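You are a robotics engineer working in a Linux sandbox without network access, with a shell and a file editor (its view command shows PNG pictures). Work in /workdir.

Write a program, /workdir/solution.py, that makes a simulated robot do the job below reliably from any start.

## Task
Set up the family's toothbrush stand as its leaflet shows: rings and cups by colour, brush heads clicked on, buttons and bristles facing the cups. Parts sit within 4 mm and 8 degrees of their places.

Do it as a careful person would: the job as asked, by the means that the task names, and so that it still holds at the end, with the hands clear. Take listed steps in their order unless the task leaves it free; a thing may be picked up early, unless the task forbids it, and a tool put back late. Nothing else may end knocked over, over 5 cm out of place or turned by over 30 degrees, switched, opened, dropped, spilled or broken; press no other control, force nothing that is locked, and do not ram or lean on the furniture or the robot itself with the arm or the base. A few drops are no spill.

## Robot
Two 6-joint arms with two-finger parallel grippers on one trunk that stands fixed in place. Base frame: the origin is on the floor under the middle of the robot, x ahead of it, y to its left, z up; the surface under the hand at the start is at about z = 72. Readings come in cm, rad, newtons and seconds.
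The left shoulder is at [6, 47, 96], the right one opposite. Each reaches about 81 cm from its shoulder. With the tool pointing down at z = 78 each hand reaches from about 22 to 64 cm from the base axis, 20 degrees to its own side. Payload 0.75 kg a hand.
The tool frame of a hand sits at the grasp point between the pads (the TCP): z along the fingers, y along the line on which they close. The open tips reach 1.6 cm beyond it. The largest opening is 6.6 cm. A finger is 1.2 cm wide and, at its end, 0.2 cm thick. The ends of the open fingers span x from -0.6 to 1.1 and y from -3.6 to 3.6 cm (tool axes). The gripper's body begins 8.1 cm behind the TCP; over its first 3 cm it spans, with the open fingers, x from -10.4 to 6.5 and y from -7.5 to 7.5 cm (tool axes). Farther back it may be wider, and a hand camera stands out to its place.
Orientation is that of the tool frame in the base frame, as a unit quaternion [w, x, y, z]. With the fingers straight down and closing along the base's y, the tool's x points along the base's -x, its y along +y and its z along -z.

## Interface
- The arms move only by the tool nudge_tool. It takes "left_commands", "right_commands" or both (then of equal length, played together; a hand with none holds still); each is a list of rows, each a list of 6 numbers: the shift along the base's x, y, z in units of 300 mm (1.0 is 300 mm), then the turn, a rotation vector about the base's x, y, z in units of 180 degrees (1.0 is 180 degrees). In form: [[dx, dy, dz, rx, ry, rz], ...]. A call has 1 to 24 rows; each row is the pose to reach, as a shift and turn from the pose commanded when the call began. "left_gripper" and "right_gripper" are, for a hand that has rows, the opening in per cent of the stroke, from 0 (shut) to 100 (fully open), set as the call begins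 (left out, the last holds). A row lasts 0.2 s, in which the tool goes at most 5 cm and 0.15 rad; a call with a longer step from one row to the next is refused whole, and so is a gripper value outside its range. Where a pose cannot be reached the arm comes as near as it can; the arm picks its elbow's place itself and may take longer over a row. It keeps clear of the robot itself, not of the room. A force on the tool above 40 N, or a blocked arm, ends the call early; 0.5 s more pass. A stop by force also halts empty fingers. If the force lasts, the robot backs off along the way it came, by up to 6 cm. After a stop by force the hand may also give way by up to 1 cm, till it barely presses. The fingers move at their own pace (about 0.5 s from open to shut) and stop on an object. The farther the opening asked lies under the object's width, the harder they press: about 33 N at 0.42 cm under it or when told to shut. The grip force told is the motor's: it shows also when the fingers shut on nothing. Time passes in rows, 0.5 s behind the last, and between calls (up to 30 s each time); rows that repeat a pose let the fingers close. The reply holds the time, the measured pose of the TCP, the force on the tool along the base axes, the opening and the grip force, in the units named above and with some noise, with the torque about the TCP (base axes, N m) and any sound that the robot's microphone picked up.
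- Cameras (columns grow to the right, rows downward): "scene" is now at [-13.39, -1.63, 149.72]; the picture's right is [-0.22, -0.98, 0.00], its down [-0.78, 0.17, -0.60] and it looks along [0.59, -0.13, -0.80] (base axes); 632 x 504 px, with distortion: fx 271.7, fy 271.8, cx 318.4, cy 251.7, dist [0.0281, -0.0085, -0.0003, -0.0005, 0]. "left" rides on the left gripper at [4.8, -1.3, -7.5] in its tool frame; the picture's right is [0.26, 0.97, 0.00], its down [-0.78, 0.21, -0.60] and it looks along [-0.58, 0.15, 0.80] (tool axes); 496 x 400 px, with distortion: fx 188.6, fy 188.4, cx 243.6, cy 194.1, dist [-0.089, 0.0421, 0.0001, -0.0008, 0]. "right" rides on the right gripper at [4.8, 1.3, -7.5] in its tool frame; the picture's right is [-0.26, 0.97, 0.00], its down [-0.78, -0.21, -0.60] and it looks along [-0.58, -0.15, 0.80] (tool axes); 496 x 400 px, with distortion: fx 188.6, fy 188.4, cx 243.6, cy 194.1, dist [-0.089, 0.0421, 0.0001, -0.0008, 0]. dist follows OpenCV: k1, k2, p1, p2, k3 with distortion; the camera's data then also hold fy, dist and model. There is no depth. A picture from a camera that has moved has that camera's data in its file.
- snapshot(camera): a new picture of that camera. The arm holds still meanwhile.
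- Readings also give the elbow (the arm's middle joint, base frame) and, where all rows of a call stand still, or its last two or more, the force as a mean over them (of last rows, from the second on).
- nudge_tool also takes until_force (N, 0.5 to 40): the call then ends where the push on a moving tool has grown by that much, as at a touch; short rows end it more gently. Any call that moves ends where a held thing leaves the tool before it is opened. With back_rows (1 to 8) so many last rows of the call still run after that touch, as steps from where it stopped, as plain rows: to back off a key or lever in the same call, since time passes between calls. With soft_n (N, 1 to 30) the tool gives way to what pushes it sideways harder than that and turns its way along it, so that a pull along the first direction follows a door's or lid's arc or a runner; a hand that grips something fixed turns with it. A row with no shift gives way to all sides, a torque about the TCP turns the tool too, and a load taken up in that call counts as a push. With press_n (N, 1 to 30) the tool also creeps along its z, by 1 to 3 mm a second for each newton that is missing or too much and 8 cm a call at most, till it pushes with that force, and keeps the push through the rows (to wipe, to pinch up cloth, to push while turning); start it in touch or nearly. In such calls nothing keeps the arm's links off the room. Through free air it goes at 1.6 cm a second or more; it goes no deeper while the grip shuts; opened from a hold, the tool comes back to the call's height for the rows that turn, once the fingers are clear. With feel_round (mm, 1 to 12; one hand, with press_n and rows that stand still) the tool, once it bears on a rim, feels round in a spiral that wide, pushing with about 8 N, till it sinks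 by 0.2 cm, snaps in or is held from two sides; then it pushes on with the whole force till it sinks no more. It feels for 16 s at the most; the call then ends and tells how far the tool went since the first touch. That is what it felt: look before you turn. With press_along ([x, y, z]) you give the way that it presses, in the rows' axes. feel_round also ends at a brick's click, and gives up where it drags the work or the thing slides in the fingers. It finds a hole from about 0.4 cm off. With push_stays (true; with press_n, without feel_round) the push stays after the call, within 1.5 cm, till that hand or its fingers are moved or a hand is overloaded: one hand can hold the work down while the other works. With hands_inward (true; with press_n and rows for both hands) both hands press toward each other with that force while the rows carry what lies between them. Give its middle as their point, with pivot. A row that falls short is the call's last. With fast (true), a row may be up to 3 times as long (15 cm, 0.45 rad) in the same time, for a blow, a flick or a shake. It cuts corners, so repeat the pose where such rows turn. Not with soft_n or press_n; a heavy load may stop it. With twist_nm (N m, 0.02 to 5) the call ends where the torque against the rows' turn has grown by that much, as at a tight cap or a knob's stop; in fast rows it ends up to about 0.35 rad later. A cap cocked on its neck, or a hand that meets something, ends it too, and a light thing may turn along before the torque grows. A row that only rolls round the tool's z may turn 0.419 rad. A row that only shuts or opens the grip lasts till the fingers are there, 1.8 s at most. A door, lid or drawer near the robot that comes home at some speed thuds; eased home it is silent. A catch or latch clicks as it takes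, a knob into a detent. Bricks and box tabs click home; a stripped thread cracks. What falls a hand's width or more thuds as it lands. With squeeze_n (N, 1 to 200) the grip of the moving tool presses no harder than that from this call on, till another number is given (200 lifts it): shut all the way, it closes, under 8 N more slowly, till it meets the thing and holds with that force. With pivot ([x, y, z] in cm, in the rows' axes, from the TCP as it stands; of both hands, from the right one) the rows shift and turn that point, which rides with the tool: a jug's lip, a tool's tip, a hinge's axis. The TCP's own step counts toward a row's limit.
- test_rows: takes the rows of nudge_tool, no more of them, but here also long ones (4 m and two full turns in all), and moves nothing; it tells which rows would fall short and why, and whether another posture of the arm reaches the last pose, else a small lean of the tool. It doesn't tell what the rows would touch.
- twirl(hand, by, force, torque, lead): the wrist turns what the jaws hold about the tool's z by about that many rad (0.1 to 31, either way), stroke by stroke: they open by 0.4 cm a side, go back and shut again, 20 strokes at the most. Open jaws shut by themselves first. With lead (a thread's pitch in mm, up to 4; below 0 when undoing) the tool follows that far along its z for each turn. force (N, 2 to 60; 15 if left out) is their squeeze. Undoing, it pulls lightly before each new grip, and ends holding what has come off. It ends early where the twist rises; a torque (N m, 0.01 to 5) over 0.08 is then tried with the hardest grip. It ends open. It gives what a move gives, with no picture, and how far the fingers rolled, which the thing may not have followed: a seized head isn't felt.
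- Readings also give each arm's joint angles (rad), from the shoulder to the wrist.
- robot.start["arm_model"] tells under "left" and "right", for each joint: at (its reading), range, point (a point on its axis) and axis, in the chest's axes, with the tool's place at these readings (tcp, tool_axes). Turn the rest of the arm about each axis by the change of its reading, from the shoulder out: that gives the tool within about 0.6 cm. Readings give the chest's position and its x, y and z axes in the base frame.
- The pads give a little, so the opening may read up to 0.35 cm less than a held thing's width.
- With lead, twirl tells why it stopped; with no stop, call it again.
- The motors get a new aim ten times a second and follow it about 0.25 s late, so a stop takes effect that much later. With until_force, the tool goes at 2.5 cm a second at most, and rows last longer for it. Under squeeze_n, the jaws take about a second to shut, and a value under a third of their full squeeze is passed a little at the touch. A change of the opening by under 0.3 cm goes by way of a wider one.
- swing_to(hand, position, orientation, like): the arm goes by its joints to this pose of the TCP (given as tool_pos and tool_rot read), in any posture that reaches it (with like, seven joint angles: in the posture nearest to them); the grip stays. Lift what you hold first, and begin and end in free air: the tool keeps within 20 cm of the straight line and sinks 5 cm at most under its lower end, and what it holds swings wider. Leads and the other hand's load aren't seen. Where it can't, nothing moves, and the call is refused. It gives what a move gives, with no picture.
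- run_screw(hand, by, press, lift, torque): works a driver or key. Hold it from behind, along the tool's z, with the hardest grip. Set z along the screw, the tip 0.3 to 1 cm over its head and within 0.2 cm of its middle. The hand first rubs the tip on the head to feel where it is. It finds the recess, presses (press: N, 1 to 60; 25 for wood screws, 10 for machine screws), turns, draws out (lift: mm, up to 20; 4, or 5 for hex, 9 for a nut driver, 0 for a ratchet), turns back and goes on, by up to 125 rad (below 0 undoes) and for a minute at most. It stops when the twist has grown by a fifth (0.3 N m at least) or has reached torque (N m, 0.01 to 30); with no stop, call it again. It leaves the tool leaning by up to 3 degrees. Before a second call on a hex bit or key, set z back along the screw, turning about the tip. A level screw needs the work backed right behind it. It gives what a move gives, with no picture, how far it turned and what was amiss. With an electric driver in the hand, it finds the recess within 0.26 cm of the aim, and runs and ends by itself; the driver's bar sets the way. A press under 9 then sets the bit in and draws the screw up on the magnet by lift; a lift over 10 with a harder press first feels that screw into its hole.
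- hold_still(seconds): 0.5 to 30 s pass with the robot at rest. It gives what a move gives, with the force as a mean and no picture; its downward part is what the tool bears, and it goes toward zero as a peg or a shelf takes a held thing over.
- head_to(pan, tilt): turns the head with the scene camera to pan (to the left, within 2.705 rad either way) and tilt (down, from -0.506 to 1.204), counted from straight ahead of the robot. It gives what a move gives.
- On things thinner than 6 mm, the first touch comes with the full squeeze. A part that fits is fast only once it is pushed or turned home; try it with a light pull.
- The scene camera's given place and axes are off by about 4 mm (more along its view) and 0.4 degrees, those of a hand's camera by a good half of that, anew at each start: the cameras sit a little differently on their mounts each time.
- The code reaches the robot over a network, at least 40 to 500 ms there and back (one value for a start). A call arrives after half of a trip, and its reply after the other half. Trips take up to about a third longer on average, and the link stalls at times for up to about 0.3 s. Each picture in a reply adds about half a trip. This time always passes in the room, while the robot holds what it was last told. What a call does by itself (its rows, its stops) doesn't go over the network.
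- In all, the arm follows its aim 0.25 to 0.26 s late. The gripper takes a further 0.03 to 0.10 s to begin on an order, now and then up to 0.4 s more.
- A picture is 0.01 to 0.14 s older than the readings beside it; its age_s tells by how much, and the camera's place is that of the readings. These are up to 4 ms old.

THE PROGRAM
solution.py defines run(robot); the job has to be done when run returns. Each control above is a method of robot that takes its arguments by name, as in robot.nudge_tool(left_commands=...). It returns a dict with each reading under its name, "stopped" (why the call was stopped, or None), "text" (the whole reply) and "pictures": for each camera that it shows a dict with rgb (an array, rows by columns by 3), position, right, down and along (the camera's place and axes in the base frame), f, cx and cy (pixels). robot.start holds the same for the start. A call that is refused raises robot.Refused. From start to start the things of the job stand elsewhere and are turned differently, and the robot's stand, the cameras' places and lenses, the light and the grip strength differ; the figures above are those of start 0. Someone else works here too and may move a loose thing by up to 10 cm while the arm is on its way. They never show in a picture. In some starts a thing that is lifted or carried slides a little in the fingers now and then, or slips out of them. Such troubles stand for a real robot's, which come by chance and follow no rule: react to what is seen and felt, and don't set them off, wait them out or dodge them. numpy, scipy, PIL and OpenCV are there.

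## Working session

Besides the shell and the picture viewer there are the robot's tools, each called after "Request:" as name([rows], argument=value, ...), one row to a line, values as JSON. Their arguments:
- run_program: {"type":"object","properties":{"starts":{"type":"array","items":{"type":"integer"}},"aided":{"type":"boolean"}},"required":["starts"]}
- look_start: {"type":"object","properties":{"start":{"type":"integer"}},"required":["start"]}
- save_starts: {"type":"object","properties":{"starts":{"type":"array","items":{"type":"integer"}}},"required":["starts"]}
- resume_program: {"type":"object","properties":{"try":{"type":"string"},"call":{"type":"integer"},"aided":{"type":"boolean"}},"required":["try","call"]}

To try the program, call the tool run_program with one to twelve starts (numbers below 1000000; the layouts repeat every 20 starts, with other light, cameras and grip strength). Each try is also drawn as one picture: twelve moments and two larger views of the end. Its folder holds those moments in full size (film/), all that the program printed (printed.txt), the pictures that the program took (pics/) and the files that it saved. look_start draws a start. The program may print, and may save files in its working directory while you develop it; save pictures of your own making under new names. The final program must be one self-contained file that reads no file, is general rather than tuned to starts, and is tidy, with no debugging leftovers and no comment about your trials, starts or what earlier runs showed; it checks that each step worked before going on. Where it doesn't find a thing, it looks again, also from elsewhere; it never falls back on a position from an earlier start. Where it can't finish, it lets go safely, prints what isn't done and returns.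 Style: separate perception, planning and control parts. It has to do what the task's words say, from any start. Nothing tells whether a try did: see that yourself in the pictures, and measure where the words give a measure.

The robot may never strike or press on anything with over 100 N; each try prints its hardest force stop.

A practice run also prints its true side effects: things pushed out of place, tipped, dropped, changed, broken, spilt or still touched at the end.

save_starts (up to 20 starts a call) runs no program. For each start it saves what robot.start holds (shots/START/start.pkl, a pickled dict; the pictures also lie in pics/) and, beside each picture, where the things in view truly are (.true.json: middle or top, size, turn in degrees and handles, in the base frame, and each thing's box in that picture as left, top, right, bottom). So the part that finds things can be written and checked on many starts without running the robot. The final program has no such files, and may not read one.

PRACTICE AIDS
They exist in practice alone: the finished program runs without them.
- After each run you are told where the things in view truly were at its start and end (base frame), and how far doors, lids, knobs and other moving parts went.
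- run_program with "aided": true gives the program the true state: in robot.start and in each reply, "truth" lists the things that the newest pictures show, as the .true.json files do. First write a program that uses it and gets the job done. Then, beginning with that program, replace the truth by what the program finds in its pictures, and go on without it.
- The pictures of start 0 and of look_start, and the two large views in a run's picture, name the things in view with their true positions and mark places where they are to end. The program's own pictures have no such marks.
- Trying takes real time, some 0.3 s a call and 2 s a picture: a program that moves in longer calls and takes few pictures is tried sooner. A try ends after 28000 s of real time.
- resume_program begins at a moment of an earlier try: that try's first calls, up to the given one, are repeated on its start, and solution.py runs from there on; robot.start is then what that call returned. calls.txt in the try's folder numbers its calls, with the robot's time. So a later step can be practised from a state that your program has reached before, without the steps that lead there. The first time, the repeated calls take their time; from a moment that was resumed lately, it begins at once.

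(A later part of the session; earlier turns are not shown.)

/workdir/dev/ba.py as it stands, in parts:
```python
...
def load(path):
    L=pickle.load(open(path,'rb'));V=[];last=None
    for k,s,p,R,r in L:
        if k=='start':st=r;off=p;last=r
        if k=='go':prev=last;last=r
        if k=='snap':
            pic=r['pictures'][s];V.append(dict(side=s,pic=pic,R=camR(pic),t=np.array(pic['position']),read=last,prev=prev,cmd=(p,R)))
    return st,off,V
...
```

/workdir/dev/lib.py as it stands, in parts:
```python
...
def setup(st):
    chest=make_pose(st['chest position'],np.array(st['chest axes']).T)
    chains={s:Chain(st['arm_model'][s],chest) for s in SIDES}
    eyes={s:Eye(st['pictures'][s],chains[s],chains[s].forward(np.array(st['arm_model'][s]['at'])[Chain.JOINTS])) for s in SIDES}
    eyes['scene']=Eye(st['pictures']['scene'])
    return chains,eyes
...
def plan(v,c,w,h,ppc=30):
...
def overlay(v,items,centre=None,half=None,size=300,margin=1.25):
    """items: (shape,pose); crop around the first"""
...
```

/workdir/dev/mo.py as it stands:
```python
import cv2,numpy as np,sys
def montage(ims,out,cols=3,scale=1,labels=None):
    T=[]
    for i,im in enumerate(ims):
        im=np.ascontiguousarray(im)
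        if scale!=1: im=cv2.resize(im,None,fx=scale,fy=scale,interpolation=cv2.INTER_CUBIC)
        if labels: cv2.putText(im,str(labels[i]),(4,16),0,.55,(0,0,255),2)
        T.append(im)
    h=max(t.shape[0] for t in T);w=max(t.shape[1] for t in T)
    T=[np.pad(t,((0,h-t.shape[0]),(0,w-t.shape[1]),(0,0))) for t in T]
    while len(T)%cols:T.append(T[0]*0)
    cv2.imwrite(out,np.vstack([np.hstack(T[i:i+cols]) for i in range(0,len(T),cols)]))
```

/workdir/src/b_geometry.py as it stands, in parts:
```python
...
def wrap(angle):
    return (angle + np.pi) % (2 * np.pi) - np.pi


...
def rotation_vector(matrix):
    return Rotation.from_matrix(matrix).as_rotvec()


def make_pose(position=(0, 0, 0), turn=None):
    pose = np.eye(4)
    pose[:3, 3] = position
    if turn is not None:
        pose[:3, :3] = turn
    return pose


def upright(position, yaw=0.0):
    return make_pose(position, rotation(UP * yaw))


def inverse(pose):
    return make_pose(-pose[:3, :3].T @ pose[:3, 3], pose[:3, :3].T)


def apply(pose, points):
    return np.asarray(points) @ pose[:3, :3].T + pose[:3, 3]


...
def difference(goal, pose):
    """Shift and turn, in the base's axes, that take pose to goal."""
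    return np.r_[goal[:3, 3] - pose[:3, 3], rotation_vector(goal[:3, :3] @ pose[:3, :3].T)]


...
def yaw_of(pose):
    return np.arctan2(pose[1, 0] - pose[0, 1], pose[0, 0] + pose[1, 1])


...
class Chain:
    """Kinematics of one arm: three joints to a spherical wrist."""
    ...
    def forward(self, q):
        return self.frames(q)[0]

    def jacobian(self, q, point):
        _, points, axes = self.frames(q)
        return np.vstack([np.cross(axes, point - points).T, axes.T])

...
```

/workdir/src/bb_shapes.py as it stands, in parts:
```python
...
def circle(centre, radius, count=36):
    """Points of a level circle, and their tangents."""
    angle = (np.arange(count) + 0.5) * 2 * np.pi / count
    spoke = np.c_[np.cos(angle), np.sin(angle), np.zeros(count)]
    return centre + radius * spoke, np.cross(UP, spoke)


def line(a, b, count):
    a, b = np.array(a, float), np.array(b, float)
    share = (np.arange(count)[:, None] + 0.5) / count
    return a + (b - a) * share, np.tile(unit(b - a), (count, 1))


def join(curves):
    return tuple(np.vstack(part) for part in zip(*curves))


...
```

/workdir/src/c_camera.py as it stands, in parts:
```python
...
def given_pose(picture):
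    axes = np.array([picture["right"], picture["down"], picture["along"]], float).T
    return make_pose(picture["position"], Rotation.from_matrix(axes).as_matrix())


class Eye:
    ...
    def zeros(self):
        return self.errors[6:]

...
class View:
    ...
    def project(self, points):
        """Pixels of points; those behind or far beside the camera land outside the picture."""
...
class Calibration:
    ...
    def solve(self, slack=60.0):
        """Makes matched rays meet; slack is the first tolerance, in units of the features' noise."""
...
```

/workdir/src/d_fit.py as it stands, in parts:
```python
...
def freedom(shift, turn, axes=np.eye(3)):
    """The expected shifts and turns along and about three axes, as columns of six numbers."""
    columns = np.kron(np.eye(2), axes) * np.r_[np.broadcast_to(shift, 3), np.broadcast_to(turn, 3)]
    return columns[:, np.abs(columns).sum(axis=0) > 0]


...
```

```bash
cd /workdir; cat solution.py | sed -n 55,120p; python3 - <<'E'
import pickle
L=pickle.load(open('/workdir/runs/006_start0/id.pkl','rb'))
print(type(L),len(L));print(L[5])
E
tail -5 runs/006_start0/calls.txt
```

```text
def run(robot):
    S=('left','right');D=[]
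    P={s:np.array(robot.start[s+'_tool_pos']) for s in S};RR={s:quat_R(robot.start[s+'_tool_rot']) for s in S}
    M=np.diag([1.,-1,1])
    def play(poses,tag):
        a={}
        for s in S:
            ps=poses[s]
            a[s+'_commands']=[[float(x) for x in np.r_[(p-P[s])/30,Rot.from_matrix(R@RR[s].T).as_rotvec()/np.pi]] for p,R in ps]
            P[s],RR[s]=ps[-1]
        r=robot.nudge_tool(**a)
        if r['stopped'] or 'reach' in r['text']:print(tag,r['text'])
        D.append((tag,poses,{k:v for k,v in r.items() if k not in('text','truth')}))
    def go(T,n=14):
        play({s:[(P[s]+(T[s][0]-P[s])*min(1,i/n),Rot.from_rotvec(Rot.from_matrix(T[s][1]@RR[s].T).as_rotvec()*min(1,i/n)).as_matrix()@RR[s]) for i in range(1,n+2)] for s in S},'go')
    rng=np.random.default_rng(0)
    for T in ({'left':(np.array([55,13,95.]),tool_R(-25,40)),'right':(np.array([30,-20,92.]),tool_R(20,30))},
              {'left':(np.array([32,22,92.]),tool_R(-20,5)),'right':(np.array([58,-8,94.]),tool_R(35,45))}):
        go(T)
        for ax in range(6):
            for k in [1,2,3,4,5,6,7,6,5,4,3,2,1,0,-1,-2,-3,-4,-5,-6,-7,-5,-3,-1,0]:
                d=np.zeros(6);d[ax]=k*(.2 if ax<3 else .008)
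                play({s:[(T[s][0]+d[:3],Rot.from_rotvec(d[3:]).as_matrix()@T[s][1])] for s in S},'st%d'%ax)
        for rep in range(12):
            d=rng.normal(size=3);d*=2/np.linalg.norm(d)
            play({s:[(T[s][0]+d,T[s][1])]*2+[T[s]]*3 for s in S},'ret')
            if rep%3==0:
                for k in range(3):
                    r=robot.hold_still(seconds=3);D.append(('hold',{s:[T[s]] for s in S},{k:v for k,v in r.items() if k not in('text','truth')}))
            else:
                per=2 if rep%3==1 else 4
                u=np.array([.6,.8,.9]);
                play({s:[(T[s][0]+u*[1,1 if s=='left' else -1,1]*(1-i/23)*(1.6 if per==2 else 1)*(1 if i%per<per/2 else -1),T[s][1]) for i in range(24)] for s in S},'dither%d'%per)
    pickle.dump((robot.start['arm_model'],D),open('id.pkl','wb'))
<class 'tuple'> 2
362 491.5 s hold_still
363 493.2 s nudge_tool
364 498.7 s nudge_tool
365 500.5 s nudge_tool
366 506.0 s nudge_toolTraceback (most recent call last):
  File "<stdin>", line 3, in <module>
IndexError: tuple index out of range
```

```bash
cd /workdir; cat > dev/t10.py <<'E'
exec(open('/workdir/dev/lib.py').read())
for n in (0,5):
    model,D=pickle.load(open(f'/workdir/runs/006_start{n}/id.pkl','rb'))
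    for s in SIDES:
        ch=Chain(model[s],make_pose([0,0,96.]))
        gos=[i for i,d in enumerate(D) if d[0]=='go']+[len(D)]
        for a,b in zip(gos,gos[1:]):
            LAG=[];TAU=[];Q=[]
            for tag,poses,r in D[a:b]:
                p,R=poses[s][-1];qc=ch.solve(make_pose(p,R));q=np.array(r[s+'_joint angles'])[Chain.JOINTS]
                J=ch.jacobian(q,ch.forward(q)[:3,3]);J[:3]/=100
                TAU.append(J.T@np.r_[r[s+'_contact_force'],r[s+'_ft_torque']]);LAG.append(wrap(qc-q));Q.append(q)
            LAG=np.array(LAG);TAU=np.array(TAU);Q=np.array(Q)
            K=[np.polyfit(LAG[:,j],TAU[:,j],1) for j in range(6)]
            lo,hi=np.percentile(LAG[1:151],[4,96],axis=0)
            print(n,s,'K',np.array([k[0] for k in K]).round(0),'corr',np.array([np.corrcoef(LAG[:,j],TAU[:,j])[0,1] for j in range(6)]).round(2),'w',((hi-lo)*500).round(1),'mid',((hi+lo)*500).round(1))
            if n==0 and s=='left' and a==0:
                for i in list(range(1,76)):print(D[i][0],(LAG[i]*1000).round(0),(np.diff(Q,axis=0)[i-1]*1000).round(0)) if i<26 or 50<i<76 else 0
E
export OMP_NUM_THREADS=1 OPENBLAS_NUM_THREADS=1; python3 dev/t10.py
```

```text
0 left K [ -45.  -21. -165.    4.   85.   -3.] corr [-0.49 -0.27 -0.9   0.17  0.45 -0.53] w [ 7.1 14.6 12.8  8.5  6.8 11.9] mid [  5.  -10.   -4.7 -31.5   1.6  32.4]
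st0 [ -1.   5. -14. -27.   7.  25.] [ 0.  7.  0.  0.  0. -3.]
st0 [ -1.   5. -19. -30.   5.  28.] [-2.  5. -4.  7.  4. -9.]
st0 [ -1.   6. -18. -31.   7.  29.] [-3.  5. -9.  5.  1. -7.]
st0 [ -1.   4. -17. -29.   4.  26.] [ -2.   7. -10.   3.   6.  -3.]
st0 [ -2.   2. -12. -29.   2.  26.] [ -2.   7. -14.   4.   5.  -6.]
st0 [ -1.   2. -14. -28.   5.  28.] [-3.  5. -7.  3.  0. -7.]
st0 [ -2.   4. -14. -28.   5.  27.] [-2.  4. -9.  4.  3. -5.]
st0 [  1.  -2.  -5. -30.   2.  33.] [ 0.  0.  0. -2.  0.  0.]
st0 [  3.  -7.   2. -31.   0.  36.] [ 0.  0.  2. -3. -1.  2.]
st0 [  6. -12.   2. -31.   1.  35.] [ 0.  0.  9. -4. -4.  7.]
st0 [  8. -17.   4. -34.   0.  38.] [ 0.  0.  7. -2. -2.  3.]
st0 [ 11. -23.   4. -33.  -2.  38.] [ 0.  0.  8. -5. -1.  6.]
st0 [ 11. -26.   9. -35.  -4.  39.] [ 2. -2.  4. -2.  0.  5.]
st0 [ 12. -24.   6. -34.   0.  40.] [ 2. -7. 12. -5. -7.  5.]
st0 [ 13. -25.   7. -33.  -1.  41.] [ 1. -4.  7. -5. -2.  5.]
st0 [ 12. -25.   7. -34.  -1.  40.] [ 4. -5.  9. -4. -2.  7.]
st0 [ 12. -23.   6. -33.  -1.  39.] [ 3. -7.  9. -5. -3.  7.]
st0 [ 10. -24.   6. -33.   1.  39.] [ 4. -5.  8. -5. -4.  7.]
st0 [ 12. -24.   4. -33.   1.  38.] [ 1. -5. 11. -4. -3.  7.]
st0 [ 13. -24.   5. -34.  -1.  39.] [ 2. -5.  7. -3.  0.  5.]
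st0 [ 11. -23.   5. -32.   1.  39.] [ 4. -6.  8. -7. -4.  7.]
st0 [  6. -12. -11. -26.   5.  26.] [ 0. -1.  0.  3.  0.  0.]
st0 [  1.  -1. -18. -28.   6.  27.] [  0.   0. -10.  11.   4. -14.]
st0 [ -1.   6. -18. -28.   8.  27.] [ -4.   3. -17.   9.   3. -12.]
st0 [ -1.   6. -19. -27.   7.  28.] [-2.  5. -7.  3.  4. -7.]
st2 [ -0. -26.   0. -30.   4.  30.] [ 0.  0.  0.  3.  1. -5.]
st2 [ -0. -25.  -3. -30.   4.  30.] [ 0. -4.  0.  2.  6. -2.]
st2 [ -0. -24.  -6. -28.   6.  27.] [ 0. -3.  0.  0.  3.  0.]
st2 [ -0. -22. -10. -27.   8.  26.] [ 0. -4.  0.  2.  4. -1.]
st2 [ -0. -24.  -9. -28.   5.  27.] [ 0.  0. -4.  3.  8. -4.]
st2 [ -0. -26. -12. -28.   5.  27.] [ 0.  0. -1.  2.  6. -2.]
st2 [ -0. -25. -12. -28.   5.  25.] [ 0. -3. -4.  2.  5. -1.]
st2 [ -0. -21.  -8. -30.  -2.  28.] [ 0. -2.  0.  0.  2.  0.]
st2 [  2. -19.  -4. -32.  -1.  30.] [-2.  0.  0.  0. -7.  0.]
st2 [  2. -17.  -1. -32.  -0.  33.] [ 0.  0.  0. -2. -6.  0.]
st2 [  2. -15.   3. -33.  -1.  35.] [ 0.  0.  0. -2. -5.  0.]
st2 [  2. -13.   6. -32.  -1.  37.] [ 0.  0.  0. -3. -5.  1.]
st2 [  2. -10.   4. -32.  -2.  35.] [ 0.  0.  5. -2. -5.  4.]
st2 [  2.  -6.   6. -32.  -1.  38.] [ 0. -2.  2. -2. -6.  0.]
st2 [  2.  -4.   4. -31.  -1.  38.] [ 0.  0.  5. -3. -5.  3.]
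st2 [  2.  -2.   7. -34.  -2.  40.] [ 0.  0.  0.  0. -5.  0.]
st2 [  2.   1.   4. -32.  -0.  37.] [ 0.  0.  6. -4. -7.  6.]
st2 [  2.   1.   0. -32.   2.  39.] [ 0.  2.  7. -3. -7.  1.]
st2 [  2.   4.   0. -32.  -1.  38.] [ 0.  0.  3. -2. -3.  4.]
st2 [  2.   6.  -2. -33.   1.  38.] [ 0.  0.  5. -2. -7.  3.]
st2 [  2.   5.  -1. -34.  -2.  39.] [ 0.  4.  2. -1. -2.  2.]
st2 [  2.  -0.  -7. -29.   6.  33.] [0. 0. 0. 0. 2. 0.]
st2 [  2.  -5. -11. -29.   3.  27.] [ 0.  0. -2.  5. 14.  0.]
st2 [  2. -10. -10. -29.   2.  29.] [ 0.  0. -7.  5. 12. -7.]
st2 [  2. -12.  -8. -31.   2.  31.] [ 0.  0. -5.  4.  5. -5.]
0 left K [ -25.   -0. -166.   10.   82.   -6.] corr [-0.56 -0.   -0.92  0.23  0.38 -0.73] w [ 8.5 11.7 11.9  5.8  6.8  8.8] mid [ 4.6  5.9 -2.7 -9.9 -4.9 11.7]
0 right K [ -37.  -19. -156.   10.   51.   -2.] corr [-0.54 -0.26 -0.93  0.27  0.26 -0.45] w [ 7.9 10.5 11.3  8.5  5.5 11.9] mid [ 3.   9.4 -6.1 -5.4  1.5 13.3]
0 right K [ -57.  -24. -162.    1.   74.   -1.] corr [-0.6  -0.32 -0.88  0.09  0.38 -0.21] w [ 7.  15.3 13.2 12.6  8.6 15.1] mid [  5.6 -15.   -7.  -36.7   1.7  37.6]
5 left K [ -46.  -21. -158.    2.   83.   -2.] corr [-0.51 -0.26 -0.88  0.13  0.41 -0.4 ] w [ 7.  15.  14.  10.3  7.3 13.5] mid [  7.7  -4.6  -4.5 -51.7  -3.2  53. ]
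5 left K [ -29.    2. -179.   18.   65.   -7.] corr [-0.64  0.03 -0.91  0.38  0.27 -0.74] w [ 8.2 11.7 11.7  5.4  5.8  9.1] mid [  7.7  13.5  -0.9 -19.1 -13.7  21.4]
5 right K [ -35.  -22. -152.    8.   21.   -2.] corr [-0.53 -0.32 -0.87  0.23  0.16 -0.5 ] w [ 8.  10.1 10.   9.8  7.  15.4] mid [ 1.4  8.9 -8.3 -8.  -0.1 12.3]
5 right K [ -58.  -26. -131.    2.   73.   -2.] corr [-0.53 -0.37 -0.81  0.15  0.48 -0.33] w [ 5.9 15.9 12.9 10.6  9.  12.2] mid [  5.5 -14.  -12.  -37.9   3.5  38.2]
```

```bash
cd /workdir; cat > dev/t11.py <<'E'
exec(open('/workdir/dev/lib.py').read())
eyes,V,W=pickle.load(open('dev/cal0.pkl','rb'))
ims=[plan(W[i],[57.6,y,75.1],12,7,60) for i,y in ((5,4),(7,4),(6,10),(18,-1),(19,-8),(19,-1))]
ims+=[plan(W[i],[50.6,y,74.1],14.4,10,50) for i,y in ((6,11),(18,-9))]
montage(ims,'pics/a.png',cols=2)
E
export OMP_NUM_THREADS=1 OPENBLAS_NUM_THREADS=1; python3 dev/t11.py
```

```text
(no output)
```

View /workdir/pics/a.png

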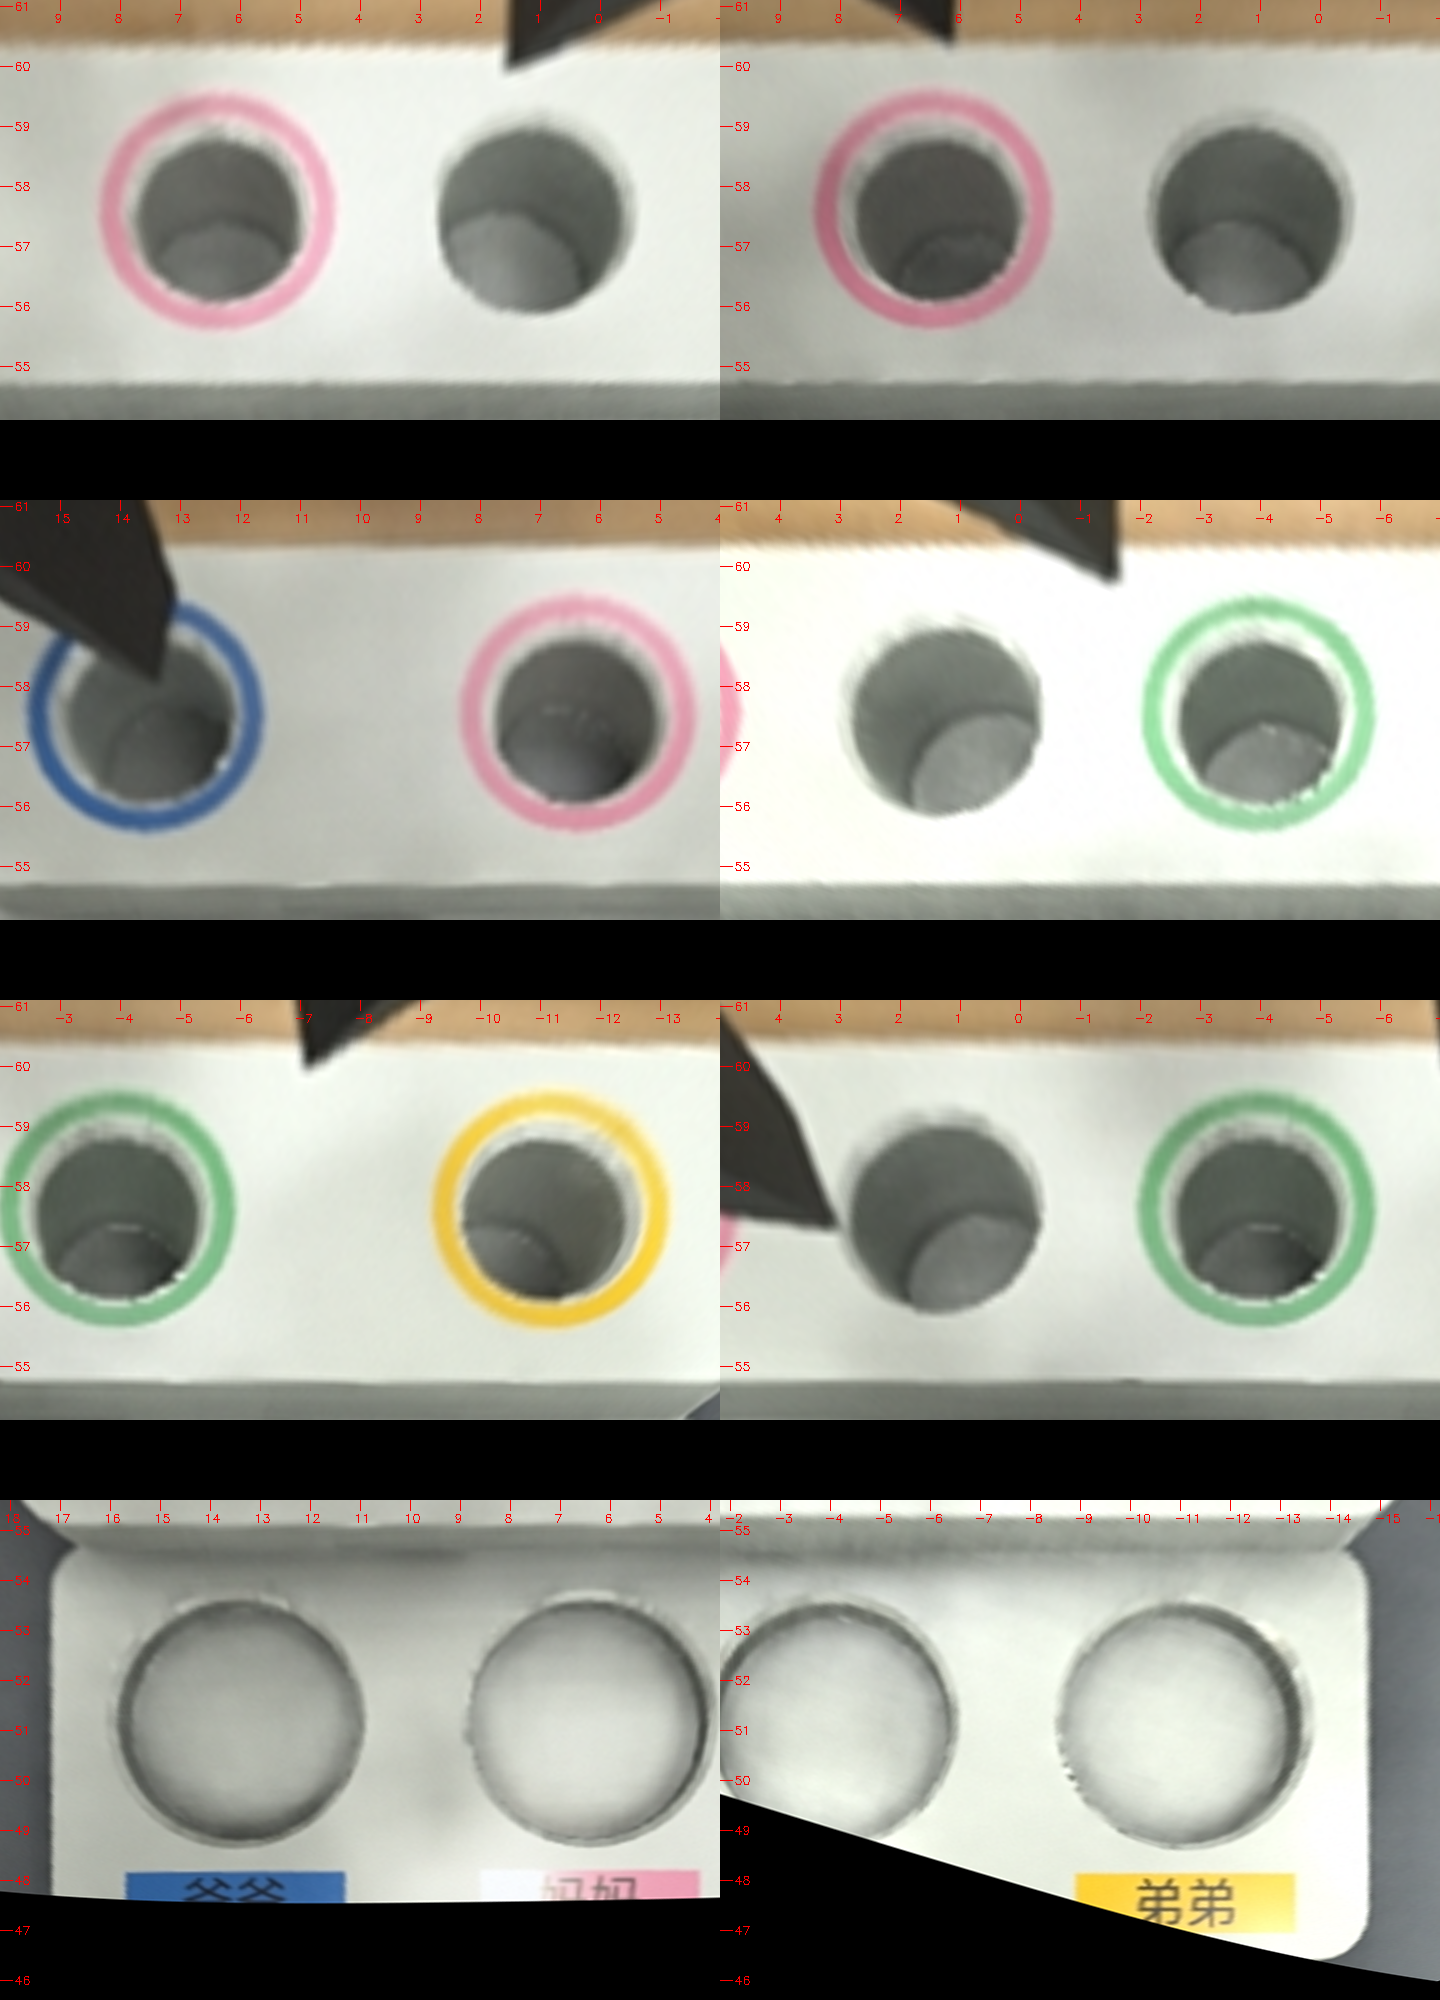

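```bash
cd /workdir; cat > dev/t12.py <<'E'
exec(open('/workdir/dev/lib.py').read())
eyes,V,W=pickle.load(open('dev/cal0.pkl','rb'))
for v in V+W:v.__dict__.pop('blocked',None);v.doubt=0.02
class Wire:
    middle=np.zeros(3)
    def __init__(s,c,hide=None):s.c=join(c);s.hide=hide
    def edges(s,eye):
        P,T=s.c
        if s.hide:
            r,d=s.hide;X=P+(eye-P)*((d-P[:,2])/(eye[2]-P[:,2]))[:,None];k=np.hypot(X[:,0],X[:,1])<r-.1
            return P[k],T[k]
        return P,T
A=[v for v in V[1:]+W[:20] if np.linalg.norm(v.position-[54,1,75])<30 and v.position[2]>85]
for side in SIDES:
  B=[v for v in A if v.side==side];print(side,len(B))
  for y in (13.55,6.35,-3.95,-11.15):
    f=Fit(Wire([circle(0*UP,1.58,40),circle(0*UP,1.96,40)]),upright([57.6,y,75.1]),B,freedom(.1,0));print('paint',f.pose[:3,3],round(f.support,2),round(f.spread,3))
    f=Fit(Wire([circle(0*UP,2.38,60)]),upright([51.1,y,74.0]),B,freedom(.15,0));print('  well',f.pose[:3,3],round(f.support,2))
    c=[(-.6,-2.2,0),(.6,-2.2,0),(.6,2.2,0),(-.6,2.2,0)]
    f=Fit(Wire([line(c[i],c[i-1],12) for i in range(4)]),upright([47.55,y,74.1]),B,freedom(.15,0));print('  label',f.pose[:3,3],round(f.support,2))
def profile(name,mk,vals):
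    out=[]
    for x in vals:
        s=0;n=0
        for y in (13.55,6.35,-3.95,-11.15):
            sh,p=mk(x,y);f=Fit(sh,upright(p),[W[i] for i in (5,6,7,8,18,19)],freedom(.001,0),search=False);s+=f.support*f.count;n+=f.count
        out.append('%.2f:%.2f'%(x,s/max(n,1)))
    print(name,*out)
profile('ring r',lambda r,y:(Wire([circle(0*UP,r,40)]),[57.6,y,75.1]),np.arange(1.3,2.1,.04))
profile('bore r',lambda r,y:(Wire([circle(0*UP,r,40)]),[57.6,y,74.9]),np.arange(1.26,1.5,.02))
profile('floor z',lambda z,y:(Wire([circle(0*UP,1.36,60)],(1.36,74.9-z)),[57.6,y,z]),np.arange(72.4,74,.1))
profile('tubefloor z',lambda z,y:(Wire([circle(0*UP,1.56,60)],(1.56,74.9-z)),[57.6,1.2,z]),np.arange(72.4,74,.1))
profile('tube r',lambda r,y:(Wire([circle(0*UP,r,40)]),[57.6,1.2,74.9]),np.arange(1.46,1.8,.02))
profile('well r',lambda r,y:(Wire([circle(0*UP,r,60)]),[51.1,y,73.95]),np.arange(2.2,2.7,.03))
profile('well floor',lambda z,y:(Wire([circle(0*UP,2.36,60)],(2.36,73.95-z)),[51.1,y,z]),np.arange(72.9,74,.08))
E
export OMP_NUM_THREADS=1 OPENBLAS_NUM_THREADS=1; python3 dev/t12.py
```

```text
left 8
paint [57.463 13.527 75.264] 0.71 0.038
  well [51.149 13.361 74.084] 0.67
  label [47.572 13.478 74.113] 0.87
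paint [57.546  6.4   75.192] 0.6 0.036
  well [51.193  6.367 73.995] 0.68
  label [47.602  6.376 74.08 ] 0.6
paint [57.555 -4.08  75.146] 0.76 0.061
  well [51.215 -3.884 74.006] 0.7
  label [47.642 -4.018 74.036] 0.79
paint [ 57.574 -11.219  75.128] 0.72 0.077
  well [ 51.35  -11.122  73.789] 0.71
  label [ 47.593 -11.071  74.045] 0.72
right 4
paint [57.665 13.514 75.142] 0.47 0.062
  well [51.256 13.643 73.975] 0.57
  label [47.566 13.598 74.24 ] 0.59
paint [57.503  6.552 75.253] 0.75 0.084
  well [51.164  6.395 74.065] 0.59
  label [47.598  6.495 74.187] 0.46
paint [57.613 -3.948 75.074] 0.62 0.041
  well [51.314 -3.945 73.86 ] 0.53
  label [47.59  -3.962 74.14 ] 0.61
paint [ 57.6   -11.184  75.084] 0.6 0.041
  well [ 51.187 -11.125  73.905] 0.52
  label [ 47.551 -11.115  74.114] 0.58
ring r 1.30:0.61 1.34:0.70 1.38:0.67 1.42:0.58 1.46:0.54 1.50:0.58 1.54:0.60 1.58:0.63 1.62:0.62 1.66:0.59 1.70:0.55 1.74:0.51 1.78:0.51 1.82:0.55 1.86:0.66 1.90:0.70 1.94:0.73 1.98:0.73 2.02:0.69 2.06:0.61
bore r 1.26:0.63 1.28:0.65 1.30:0.67 1.32:0.69 1.34:0.71 1.36:0.71 1.38:0.71 1.40:0.71 1.42:0.68 1.44:0.68 1.46:0.65 1.48:0.58
floor z 72.40:0.08 72.50:0.07 72.60:0.08 72.70:0.21 72.80:0.31 72.90:0.37 73.00:0.41 73.10:0.42 73.20:0.42 73.30:0.34 73.40:0.27 73.50:0.23 73.60:0.20 73.70:0.13 73.80:0.06 73.90:0.03
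tubefloor z 72.40:0.06 72.50:0.05 72.60:0.12 72.70:0.11 72.80:0.20 72.90:0.36 73.00:0.51 73.10:0.58 73.20:0.56 73.30:0.46 73.40:0.27 73.50:0.25 73.60:0.24 73.70:0.17 73.80:0.08 73.90:0.04
tube r 1.46:0.62 1.48:0.69 1.50:0.71 1.52:0.74 1.54:0.76 1.56:0.79 1.58:0.80 1.60:0.80 1.62:0.80 1.64:0.76 1.66:0.70 1.68:0.61 1.70:0.55 1.72:0.49 1.74:0.44 1.76:0.37 1.78:0.32 1.80:0.27
well r 2.20:0.35 2.23:0.38 2.26:0.42 2.29:0.40 2.32:0.39 2.35:0.40 2.38:0.39 2.41:0.45 2.44:0.56 2.47:0.58 2.50:0.57 2.53:0.55 2.56:0.51 2.59:0.47 2.62:0.42 2.65:0.35 2.68:0.27
well floor 72.90:0.31 72.98:0.32 73.06:0.30 73.14:0.27 73.22:0.30 73.30:0.40 73.38:0.47 73.46:0.59 73.54:0.59 73.62:0.55 73.70:0.47 73.78:0.38 73.86:0.28 73.94:0.00
```

```bash
cd /workdir
cat > dev/t13.py <<'E'
exec(open('/workdir/dev/lib.py').read())
eyes,V,W=pickle.load(open('dev/cal0.pkl','rb'))
for v in V+W:v.__dict__.pop('blocked',None);v.doubt=0.05
ims=[]
def go(s,c,yaw,idx,cols):
    f=Fit(s,upright(c,rad(yaw)),[W[i] for i in idx],cols);print(s.kind,f.pose[:3,3],np.degrees(yaw_of(f.pose)),f.support,[round(m.mean(),2) for m in f.merits]);return f.pose
p=go(HANDLE,[57.75,22.1,72.8],-155,(0,1,2,3,4,6),freedom(.1,0))
for i in (1,2,3):
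    c=W[i].project(apply(p,[0,0,12.2]));ims.append(overlay(W[i],[(HANDLE,p)],c,60,440))
ims.append(overlay(W[6],[(HANDLE,p)],size=440))
p=go(RING,[34.25,3.15,72.7],0,(9,10,11,12),freedom(.1,0))
for i in (9,11):ims.append(overlay(W[i],[(RING,p)],size=440))
p=go(TUBE,[39.8,-16.9,72.8],-94,(13,14,15,16,17),freedom(.1,[0,0,.05]))
for i in (16,17):ims.append(overlay(W[i],[(TUBE,p)],size=440))
p=go(CUP,[43.15,-25.2,72.8],0,(13,14,15,16,17),freedom(.1,0))
for i in (15,17):ims.append(overlay(W[i],[(CUP,p)],size=440))
p=go(HEAD,[38.8,-2.3,72.8],-130,(10,12,13,14),freedom(.2,0))
for i in (10,13):ims.append(overlay(W[i],[(HEAD,p)],size=440))
montage(ims,'pics/a.png',cols=4)
E
export OMP_NUM_THREADS=1 OPENBLAS_NUM_THREADS=1; python3 dev/t13.py
```

```text
handle [57.671 22.148 72.942] -155.0 0.5681857867617998 [np.float64(0.63), np.float64(0.62), np.float64(0.61), np.float64(0.31), np.float64(0.66), np.float64(0.46)]
ring [34.202  3.129 72.725] 0.0 0.7641456334027436 [np.float64(0.73), np.float64(0.87), np.float64(0.77), np.float64(0.77)]
tube [ 39.771 -16.867  72.752] -94.15703600554052 0.5104048757978927 [np.float64(0.34), np.float64(0.19), np.float64(0.79), np.float64(0.71), np.float64(0.58)]
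cup [ 43.186 -25.256  72.639] 0.0 0.5751130605810849 [np.float64(0.45), np.float64(0.65), np.float64(0.61), np.float64(0.53), np.float64(0.57)]
head [38.786 -2.302 72.734] -130.0 0.5503173582886912 [np.float64(0.58), np.float64(0.45), np.float64(0.52), np.float64(0.66)]
```

View /workdir/pics/a.png

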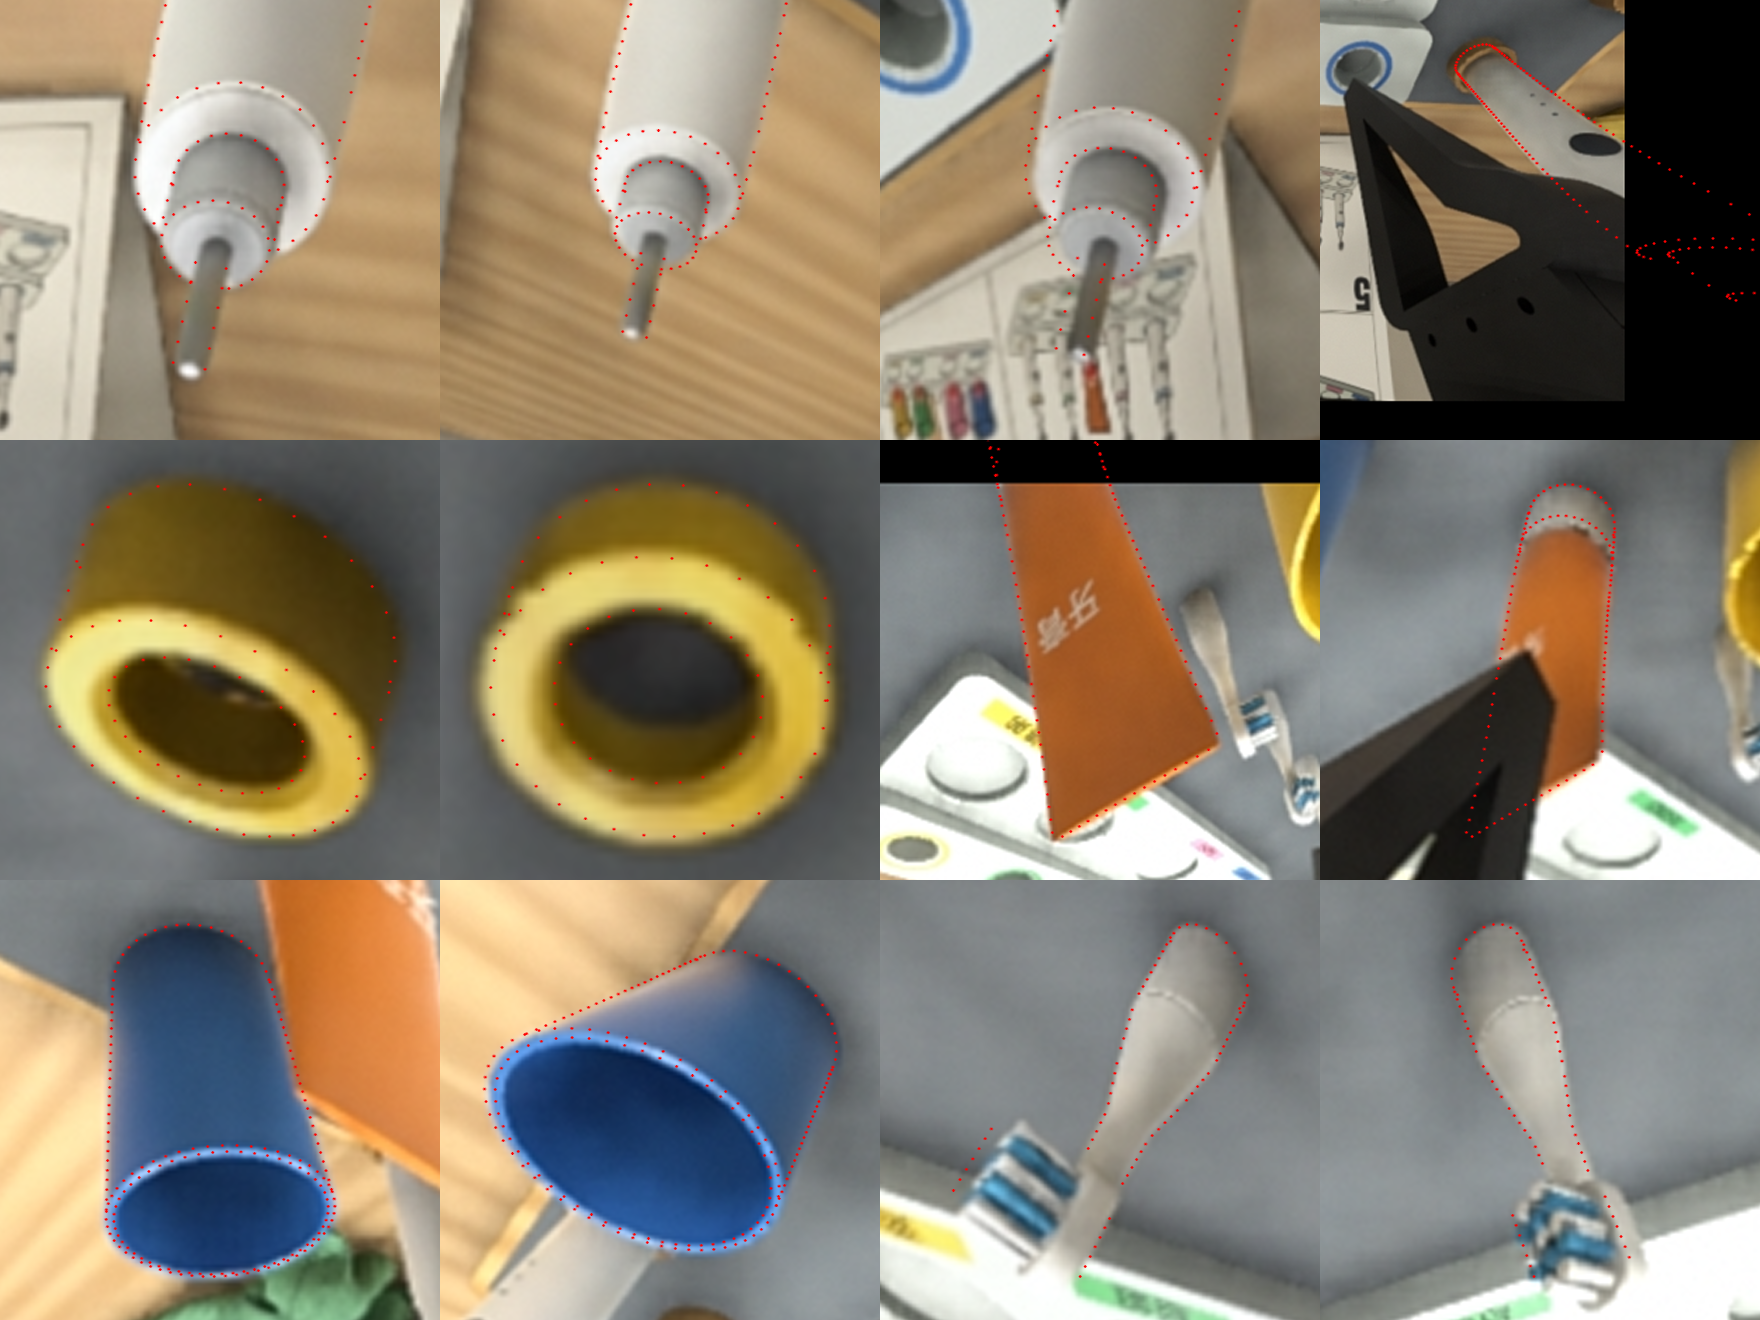

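```bash
cd /workdir; cat > dev/t14.py <<'E'
exec(open('/workdir/dev/lib.py').read())
for n in (0,5,6,8):
  L=pickle.load(open(f'runs/004_start{n}/log.pkl','rb'))
  for side in SIDES:
    A=[];b=[];E=[];RV=[]
    for k,s,p,R,r in L:
        if k=='start':st=r;last=r;chains,eyes=setup(st)
        if k=='go':last=r
        if k=='snap' and s==side:
            g=given_pose(r['pictures'][s]);w,x,y,z=last[s+'_tool_rot'];T=make_pose(last[s+'_tool_pos'],Rotation.from_quat([x,y,z,w]).as_matrix())
            A.append(np.c_[g[:3,:3],np.eye(3)]);b.append(T[:3,3]-g[:3,3]);RV.append(rotation_vector((inverse(T)@g@inverse(eyes[s].mount))[:3,:3]))
            E.append(difference(T,chains[s].forward(np.array(last[s+'_joint angles'])[Chain.JOINTS])))
    A=np.vstack(A);b=np.concatenate(b);x=np.linalg.lstsq(A,b,rcond=None)[0];x3=np.linalg.lstsq(A[:,:3],b,rcond=None)[0]
    print(n,side,x,(A@x-b).std().round(3),x3,(A[:,:3]@x3-b).std().round(3),'rot',np.std(RV,0)*1e3,'FK',np.mean(E,0)[:3],np.std(E,0)[:3])
print({k:v for k,v in r['pictures'][s].items() if k!='rgb'});print(st['arm_model']['left']);print(last['left_tool_pos'],last['left_tool_rot'],last['left_joint angles'],st['chest position'],last['chest position']);print([k for k in last])
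E
export OMP_NUM_THREADS=1 OPENBLAS_NUM_THREADS=1; python3 dev/t14.py
```

```text
0 left [ 0.009 -0.533  8.985  0.057  0.008 -0.014] 0.015 [ 0.04  -0.504  9.022] 0.018 rot [0.878 1.221 0.658] FK [ 0.035  0.007 -0.01 ] [0.021 0.019 0.025]
0 right [ 0.015 -0.536  9.002  0.057 -0.031  0.013] 0.016 [-0.038 -0.502  9.009] 0.02 rot [1.081 0.781 0.817] FK [ 0.022 -0.023 -0.007] [0.026 0.035 0.04 ]
5 left [-0.01  -0.559  8.986  0.075 -0.055  0.001] 0.013 [-0.025 -0.487  9.037] 0.02 rot [0.878 0.907 0.895] FK [ 0.008 -0.01   0.012] [0.027 0.026 0.032]
5 right [ 0.005 -0.524  8.956  0.034 -0.065 -0.023] 0.012 [-0.065 -0.531  8.979] 0.018 rot [0.615 0.92  0.668] FK [-0.013 -0.    -0.004] [0.021 0.027 0.03 ]
6 left [-0.008 -0.529  8.961  0.101 -0.017 -0.048] 0.015 [ 0.02  -0.48   9.051] 0.026 rot [0.818 0.81  0.959] FK [ 0.013 -0.02  -0.008] [0.018 0.033 0.025]
6 right [-0.01  -0.501  8.95   0.065 -0.032 -0.025] 0.023 [-0.063 -0.477  8.996] 0.026 rot [0.729 1.056 0.738] FK [-0.004 -0.004  0.012] [0.029 0.034 0.038]
8 left [-0.009 -0.529  8.954 -0.035 -0.008 -0.034] 0.015 [-0.031 -0.57   8.967] 0.016 rot [0.886 0.809 0.666] FK [-0.013 -0.024 -0.011] [0.027 0.032 0.034]
8 right [ 0.007 -0.538  8.976 -0.035  0.009  0.017] 0.017 [ 0.029 -0.55   8.947] 0.018 rot [0.72  0.772 0.722] FK [-0.027 -0.02  -0.003] [0.021 0.027 0.034]Traceback (most recent call last):
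  File "/workdir/dev/t14.py", line 15, in <module>
    print({k:v for k,v in r['pictures'][s].items() if k!='rgb'});print(st['arm_model']['left']);print(last['left_tool_pos'],last['left_tool_rot'],last['left_joint angles'],st['chest position'],last['chest position']);print([k for k in last])
                          ~~~~~~~~~~~~~^^^
KeyError: 'right'
```

```bash
cd /workdir; sed -i "s/r\['pictures'\]\[s\].items()/st['pictures']['left'].items()/" dev/t14.py; export OMP_NUM_THREADS=1 OPENBLAS_NUM_THREADS=1; python3 dev/t14.py | tail -4; python3 - <<'E'
import pickle
L=pickle.load(open('/workdir/runs/004_start0/log.pkl','rb'))
print([x[4]['text'] for x in L if x[0]=='go'][3])
print([x[4]['text'] for x in L if x[0]=='snap'][3])
print(L[0][4].keys())
E
```

```text
{'position': array([ 28.17,  11.83, 108.34]), 'right': array([-0.252,  0.968,  0.02 ]), 'down': array([0.785, 0.192, 0.589]), 'along': array([ 0.566,  0.164, -0.808]), 'f': 188.6, 'cx': 243.6, 'cy': 194.1, 'fy': 188.4, 'dist': array([-0.089,  0.042,  0.   , -0.001,  0.   ]), 'model': 'radial', 'age_s': 0.091}
{'at': [0.90094, 0.26861, 0.0, 1.38981, 0.0, 1.5057, 0.89535], 'range': [[-3.05433, 3.05433], [-1.81514, 1.22173], [0.0, 0.0], [0.03491, 3.10669], [-3.05433, 3.05433], [-1.8326, 2.19911], [-3.05433, 3.05433]], 'point': [[6.0, 47.0, -4.8], [6.0, 47.0, 0.0], [6.0, 47.0, 0.0], [14.51, 36.26, 27.34], [26.88, 20.64, 25.59], [33.06, 12.83, 24.72], [32.92, 13.01, 14.25]], 'axis': [[0.0, 0.0, -1.0], [0.7839, 0.6208, 0.0], [0.0, 0.0, 0.0], [0.7839, 0.6208, 0.0], [-0.6185, 0.7809, 0.0875], [0.7839, 0.6208, 0.0], [0.014, -0.0176, 0.9997]], 'slides': [False, False, False, False, False, False, False], 'tcp': [32.79, 13.18, 4.75], 'tool_axes': [[-0.9999, 0.0047, 0.0132], [0.005, 0.9998, 0.0176], [-0.0132, 0.0176, -0.9998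]]}
[29.8, 38.19, 105.31] [0.0, 0.002, 1.0, -0.008] [0.342, -0.349, 0.0, 1.951, 0.016, 1.536, 0.339] [0.01, 0.02, 96.01] [0.01, 0.02, 96.01]
['stopped', 'text', 't', 'left_tool_pos', 'left_tool_rot', 'left_contact_force', 'left_ft_torque', 'left_opening', 'left_grasp_force', 'left_joint angles', 'left_elbow', 'right_tool_pos', 'right_tool_rot', 'right_contact_force', 'right_ft_torque', 'right_opening', 'right_grasp_force', 'right_joint angles', 'right_elbow', "right joints allow a turn about the tool's z of", 'chest position', 'chest axes', 'head pan, tilt', 'truth', 'pictures']
t: 9.4
left_tool_pos: [43.84, 15.28, 90.84]
left_tool_rot: [-0.075, 0.189, 0.979, 0.021]
left_contact_force: [-6.3, 6.7, -1.1]
left_mean force: [-6.0, 5.1, -0.83]
left_ft_torque: [-0.02, -0.1, -0.08]
left_opening: 6.61
left_grasp_force: 0.1
left_joint angles: [0.684, 0.653, 0.0, 1.108, 0.035, 1.534, 0.298]
left_elbow: [23.68, 32.23, 115.91]
right_tool_pos: [30.11, -37.73, 105.42]
right_tool_rot: [0.0, 0.003, 1.0, 0.001]
right_contact_force: [2.0, 1.0, 0.8]
right_mean force: [2.34, 1.75, 0.6]
right_ft_torque: [0.0, -0.07, -0.06]
right_opening: 6.6
right_grasp_force: 0.1
right_joint angles: [0.365, -0.333, 0.0, 1.934, 0.002, 1.541, 0.368]
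right_elbow: [2.22, -48.55, 126.43]
left joints allow a turn about the tool's z of: [3.316, -2.618]
chest position: [-0.02, 0.01, 96.0]
chest axes: [[1.0, 0.0, 0.0], [0.0, 1.0, 0.0], [0.0, 0.0, 1.0]]
head pan, tilt: [-0.22, 0.925]
taken
dict_keys(['stopped', 'text', 't', 'left_tool_pos', 'left_tool_rot', 'left_contact_force', 'left_ft_torque', 'left_opening', 'left_grasp_force', 'left_joint angles', 'left_elbow', 'right_tool_pos', 'right_tool_rot', 'right_contact_force', 'right_ft_torque', 'right_opening', 'right_grasp_force', 'right_joint angles', 'right_elbow', 'chest position', 'chest axes', 'head pan, tilt', 'truth', 'pictures', 'arm_model'])
```

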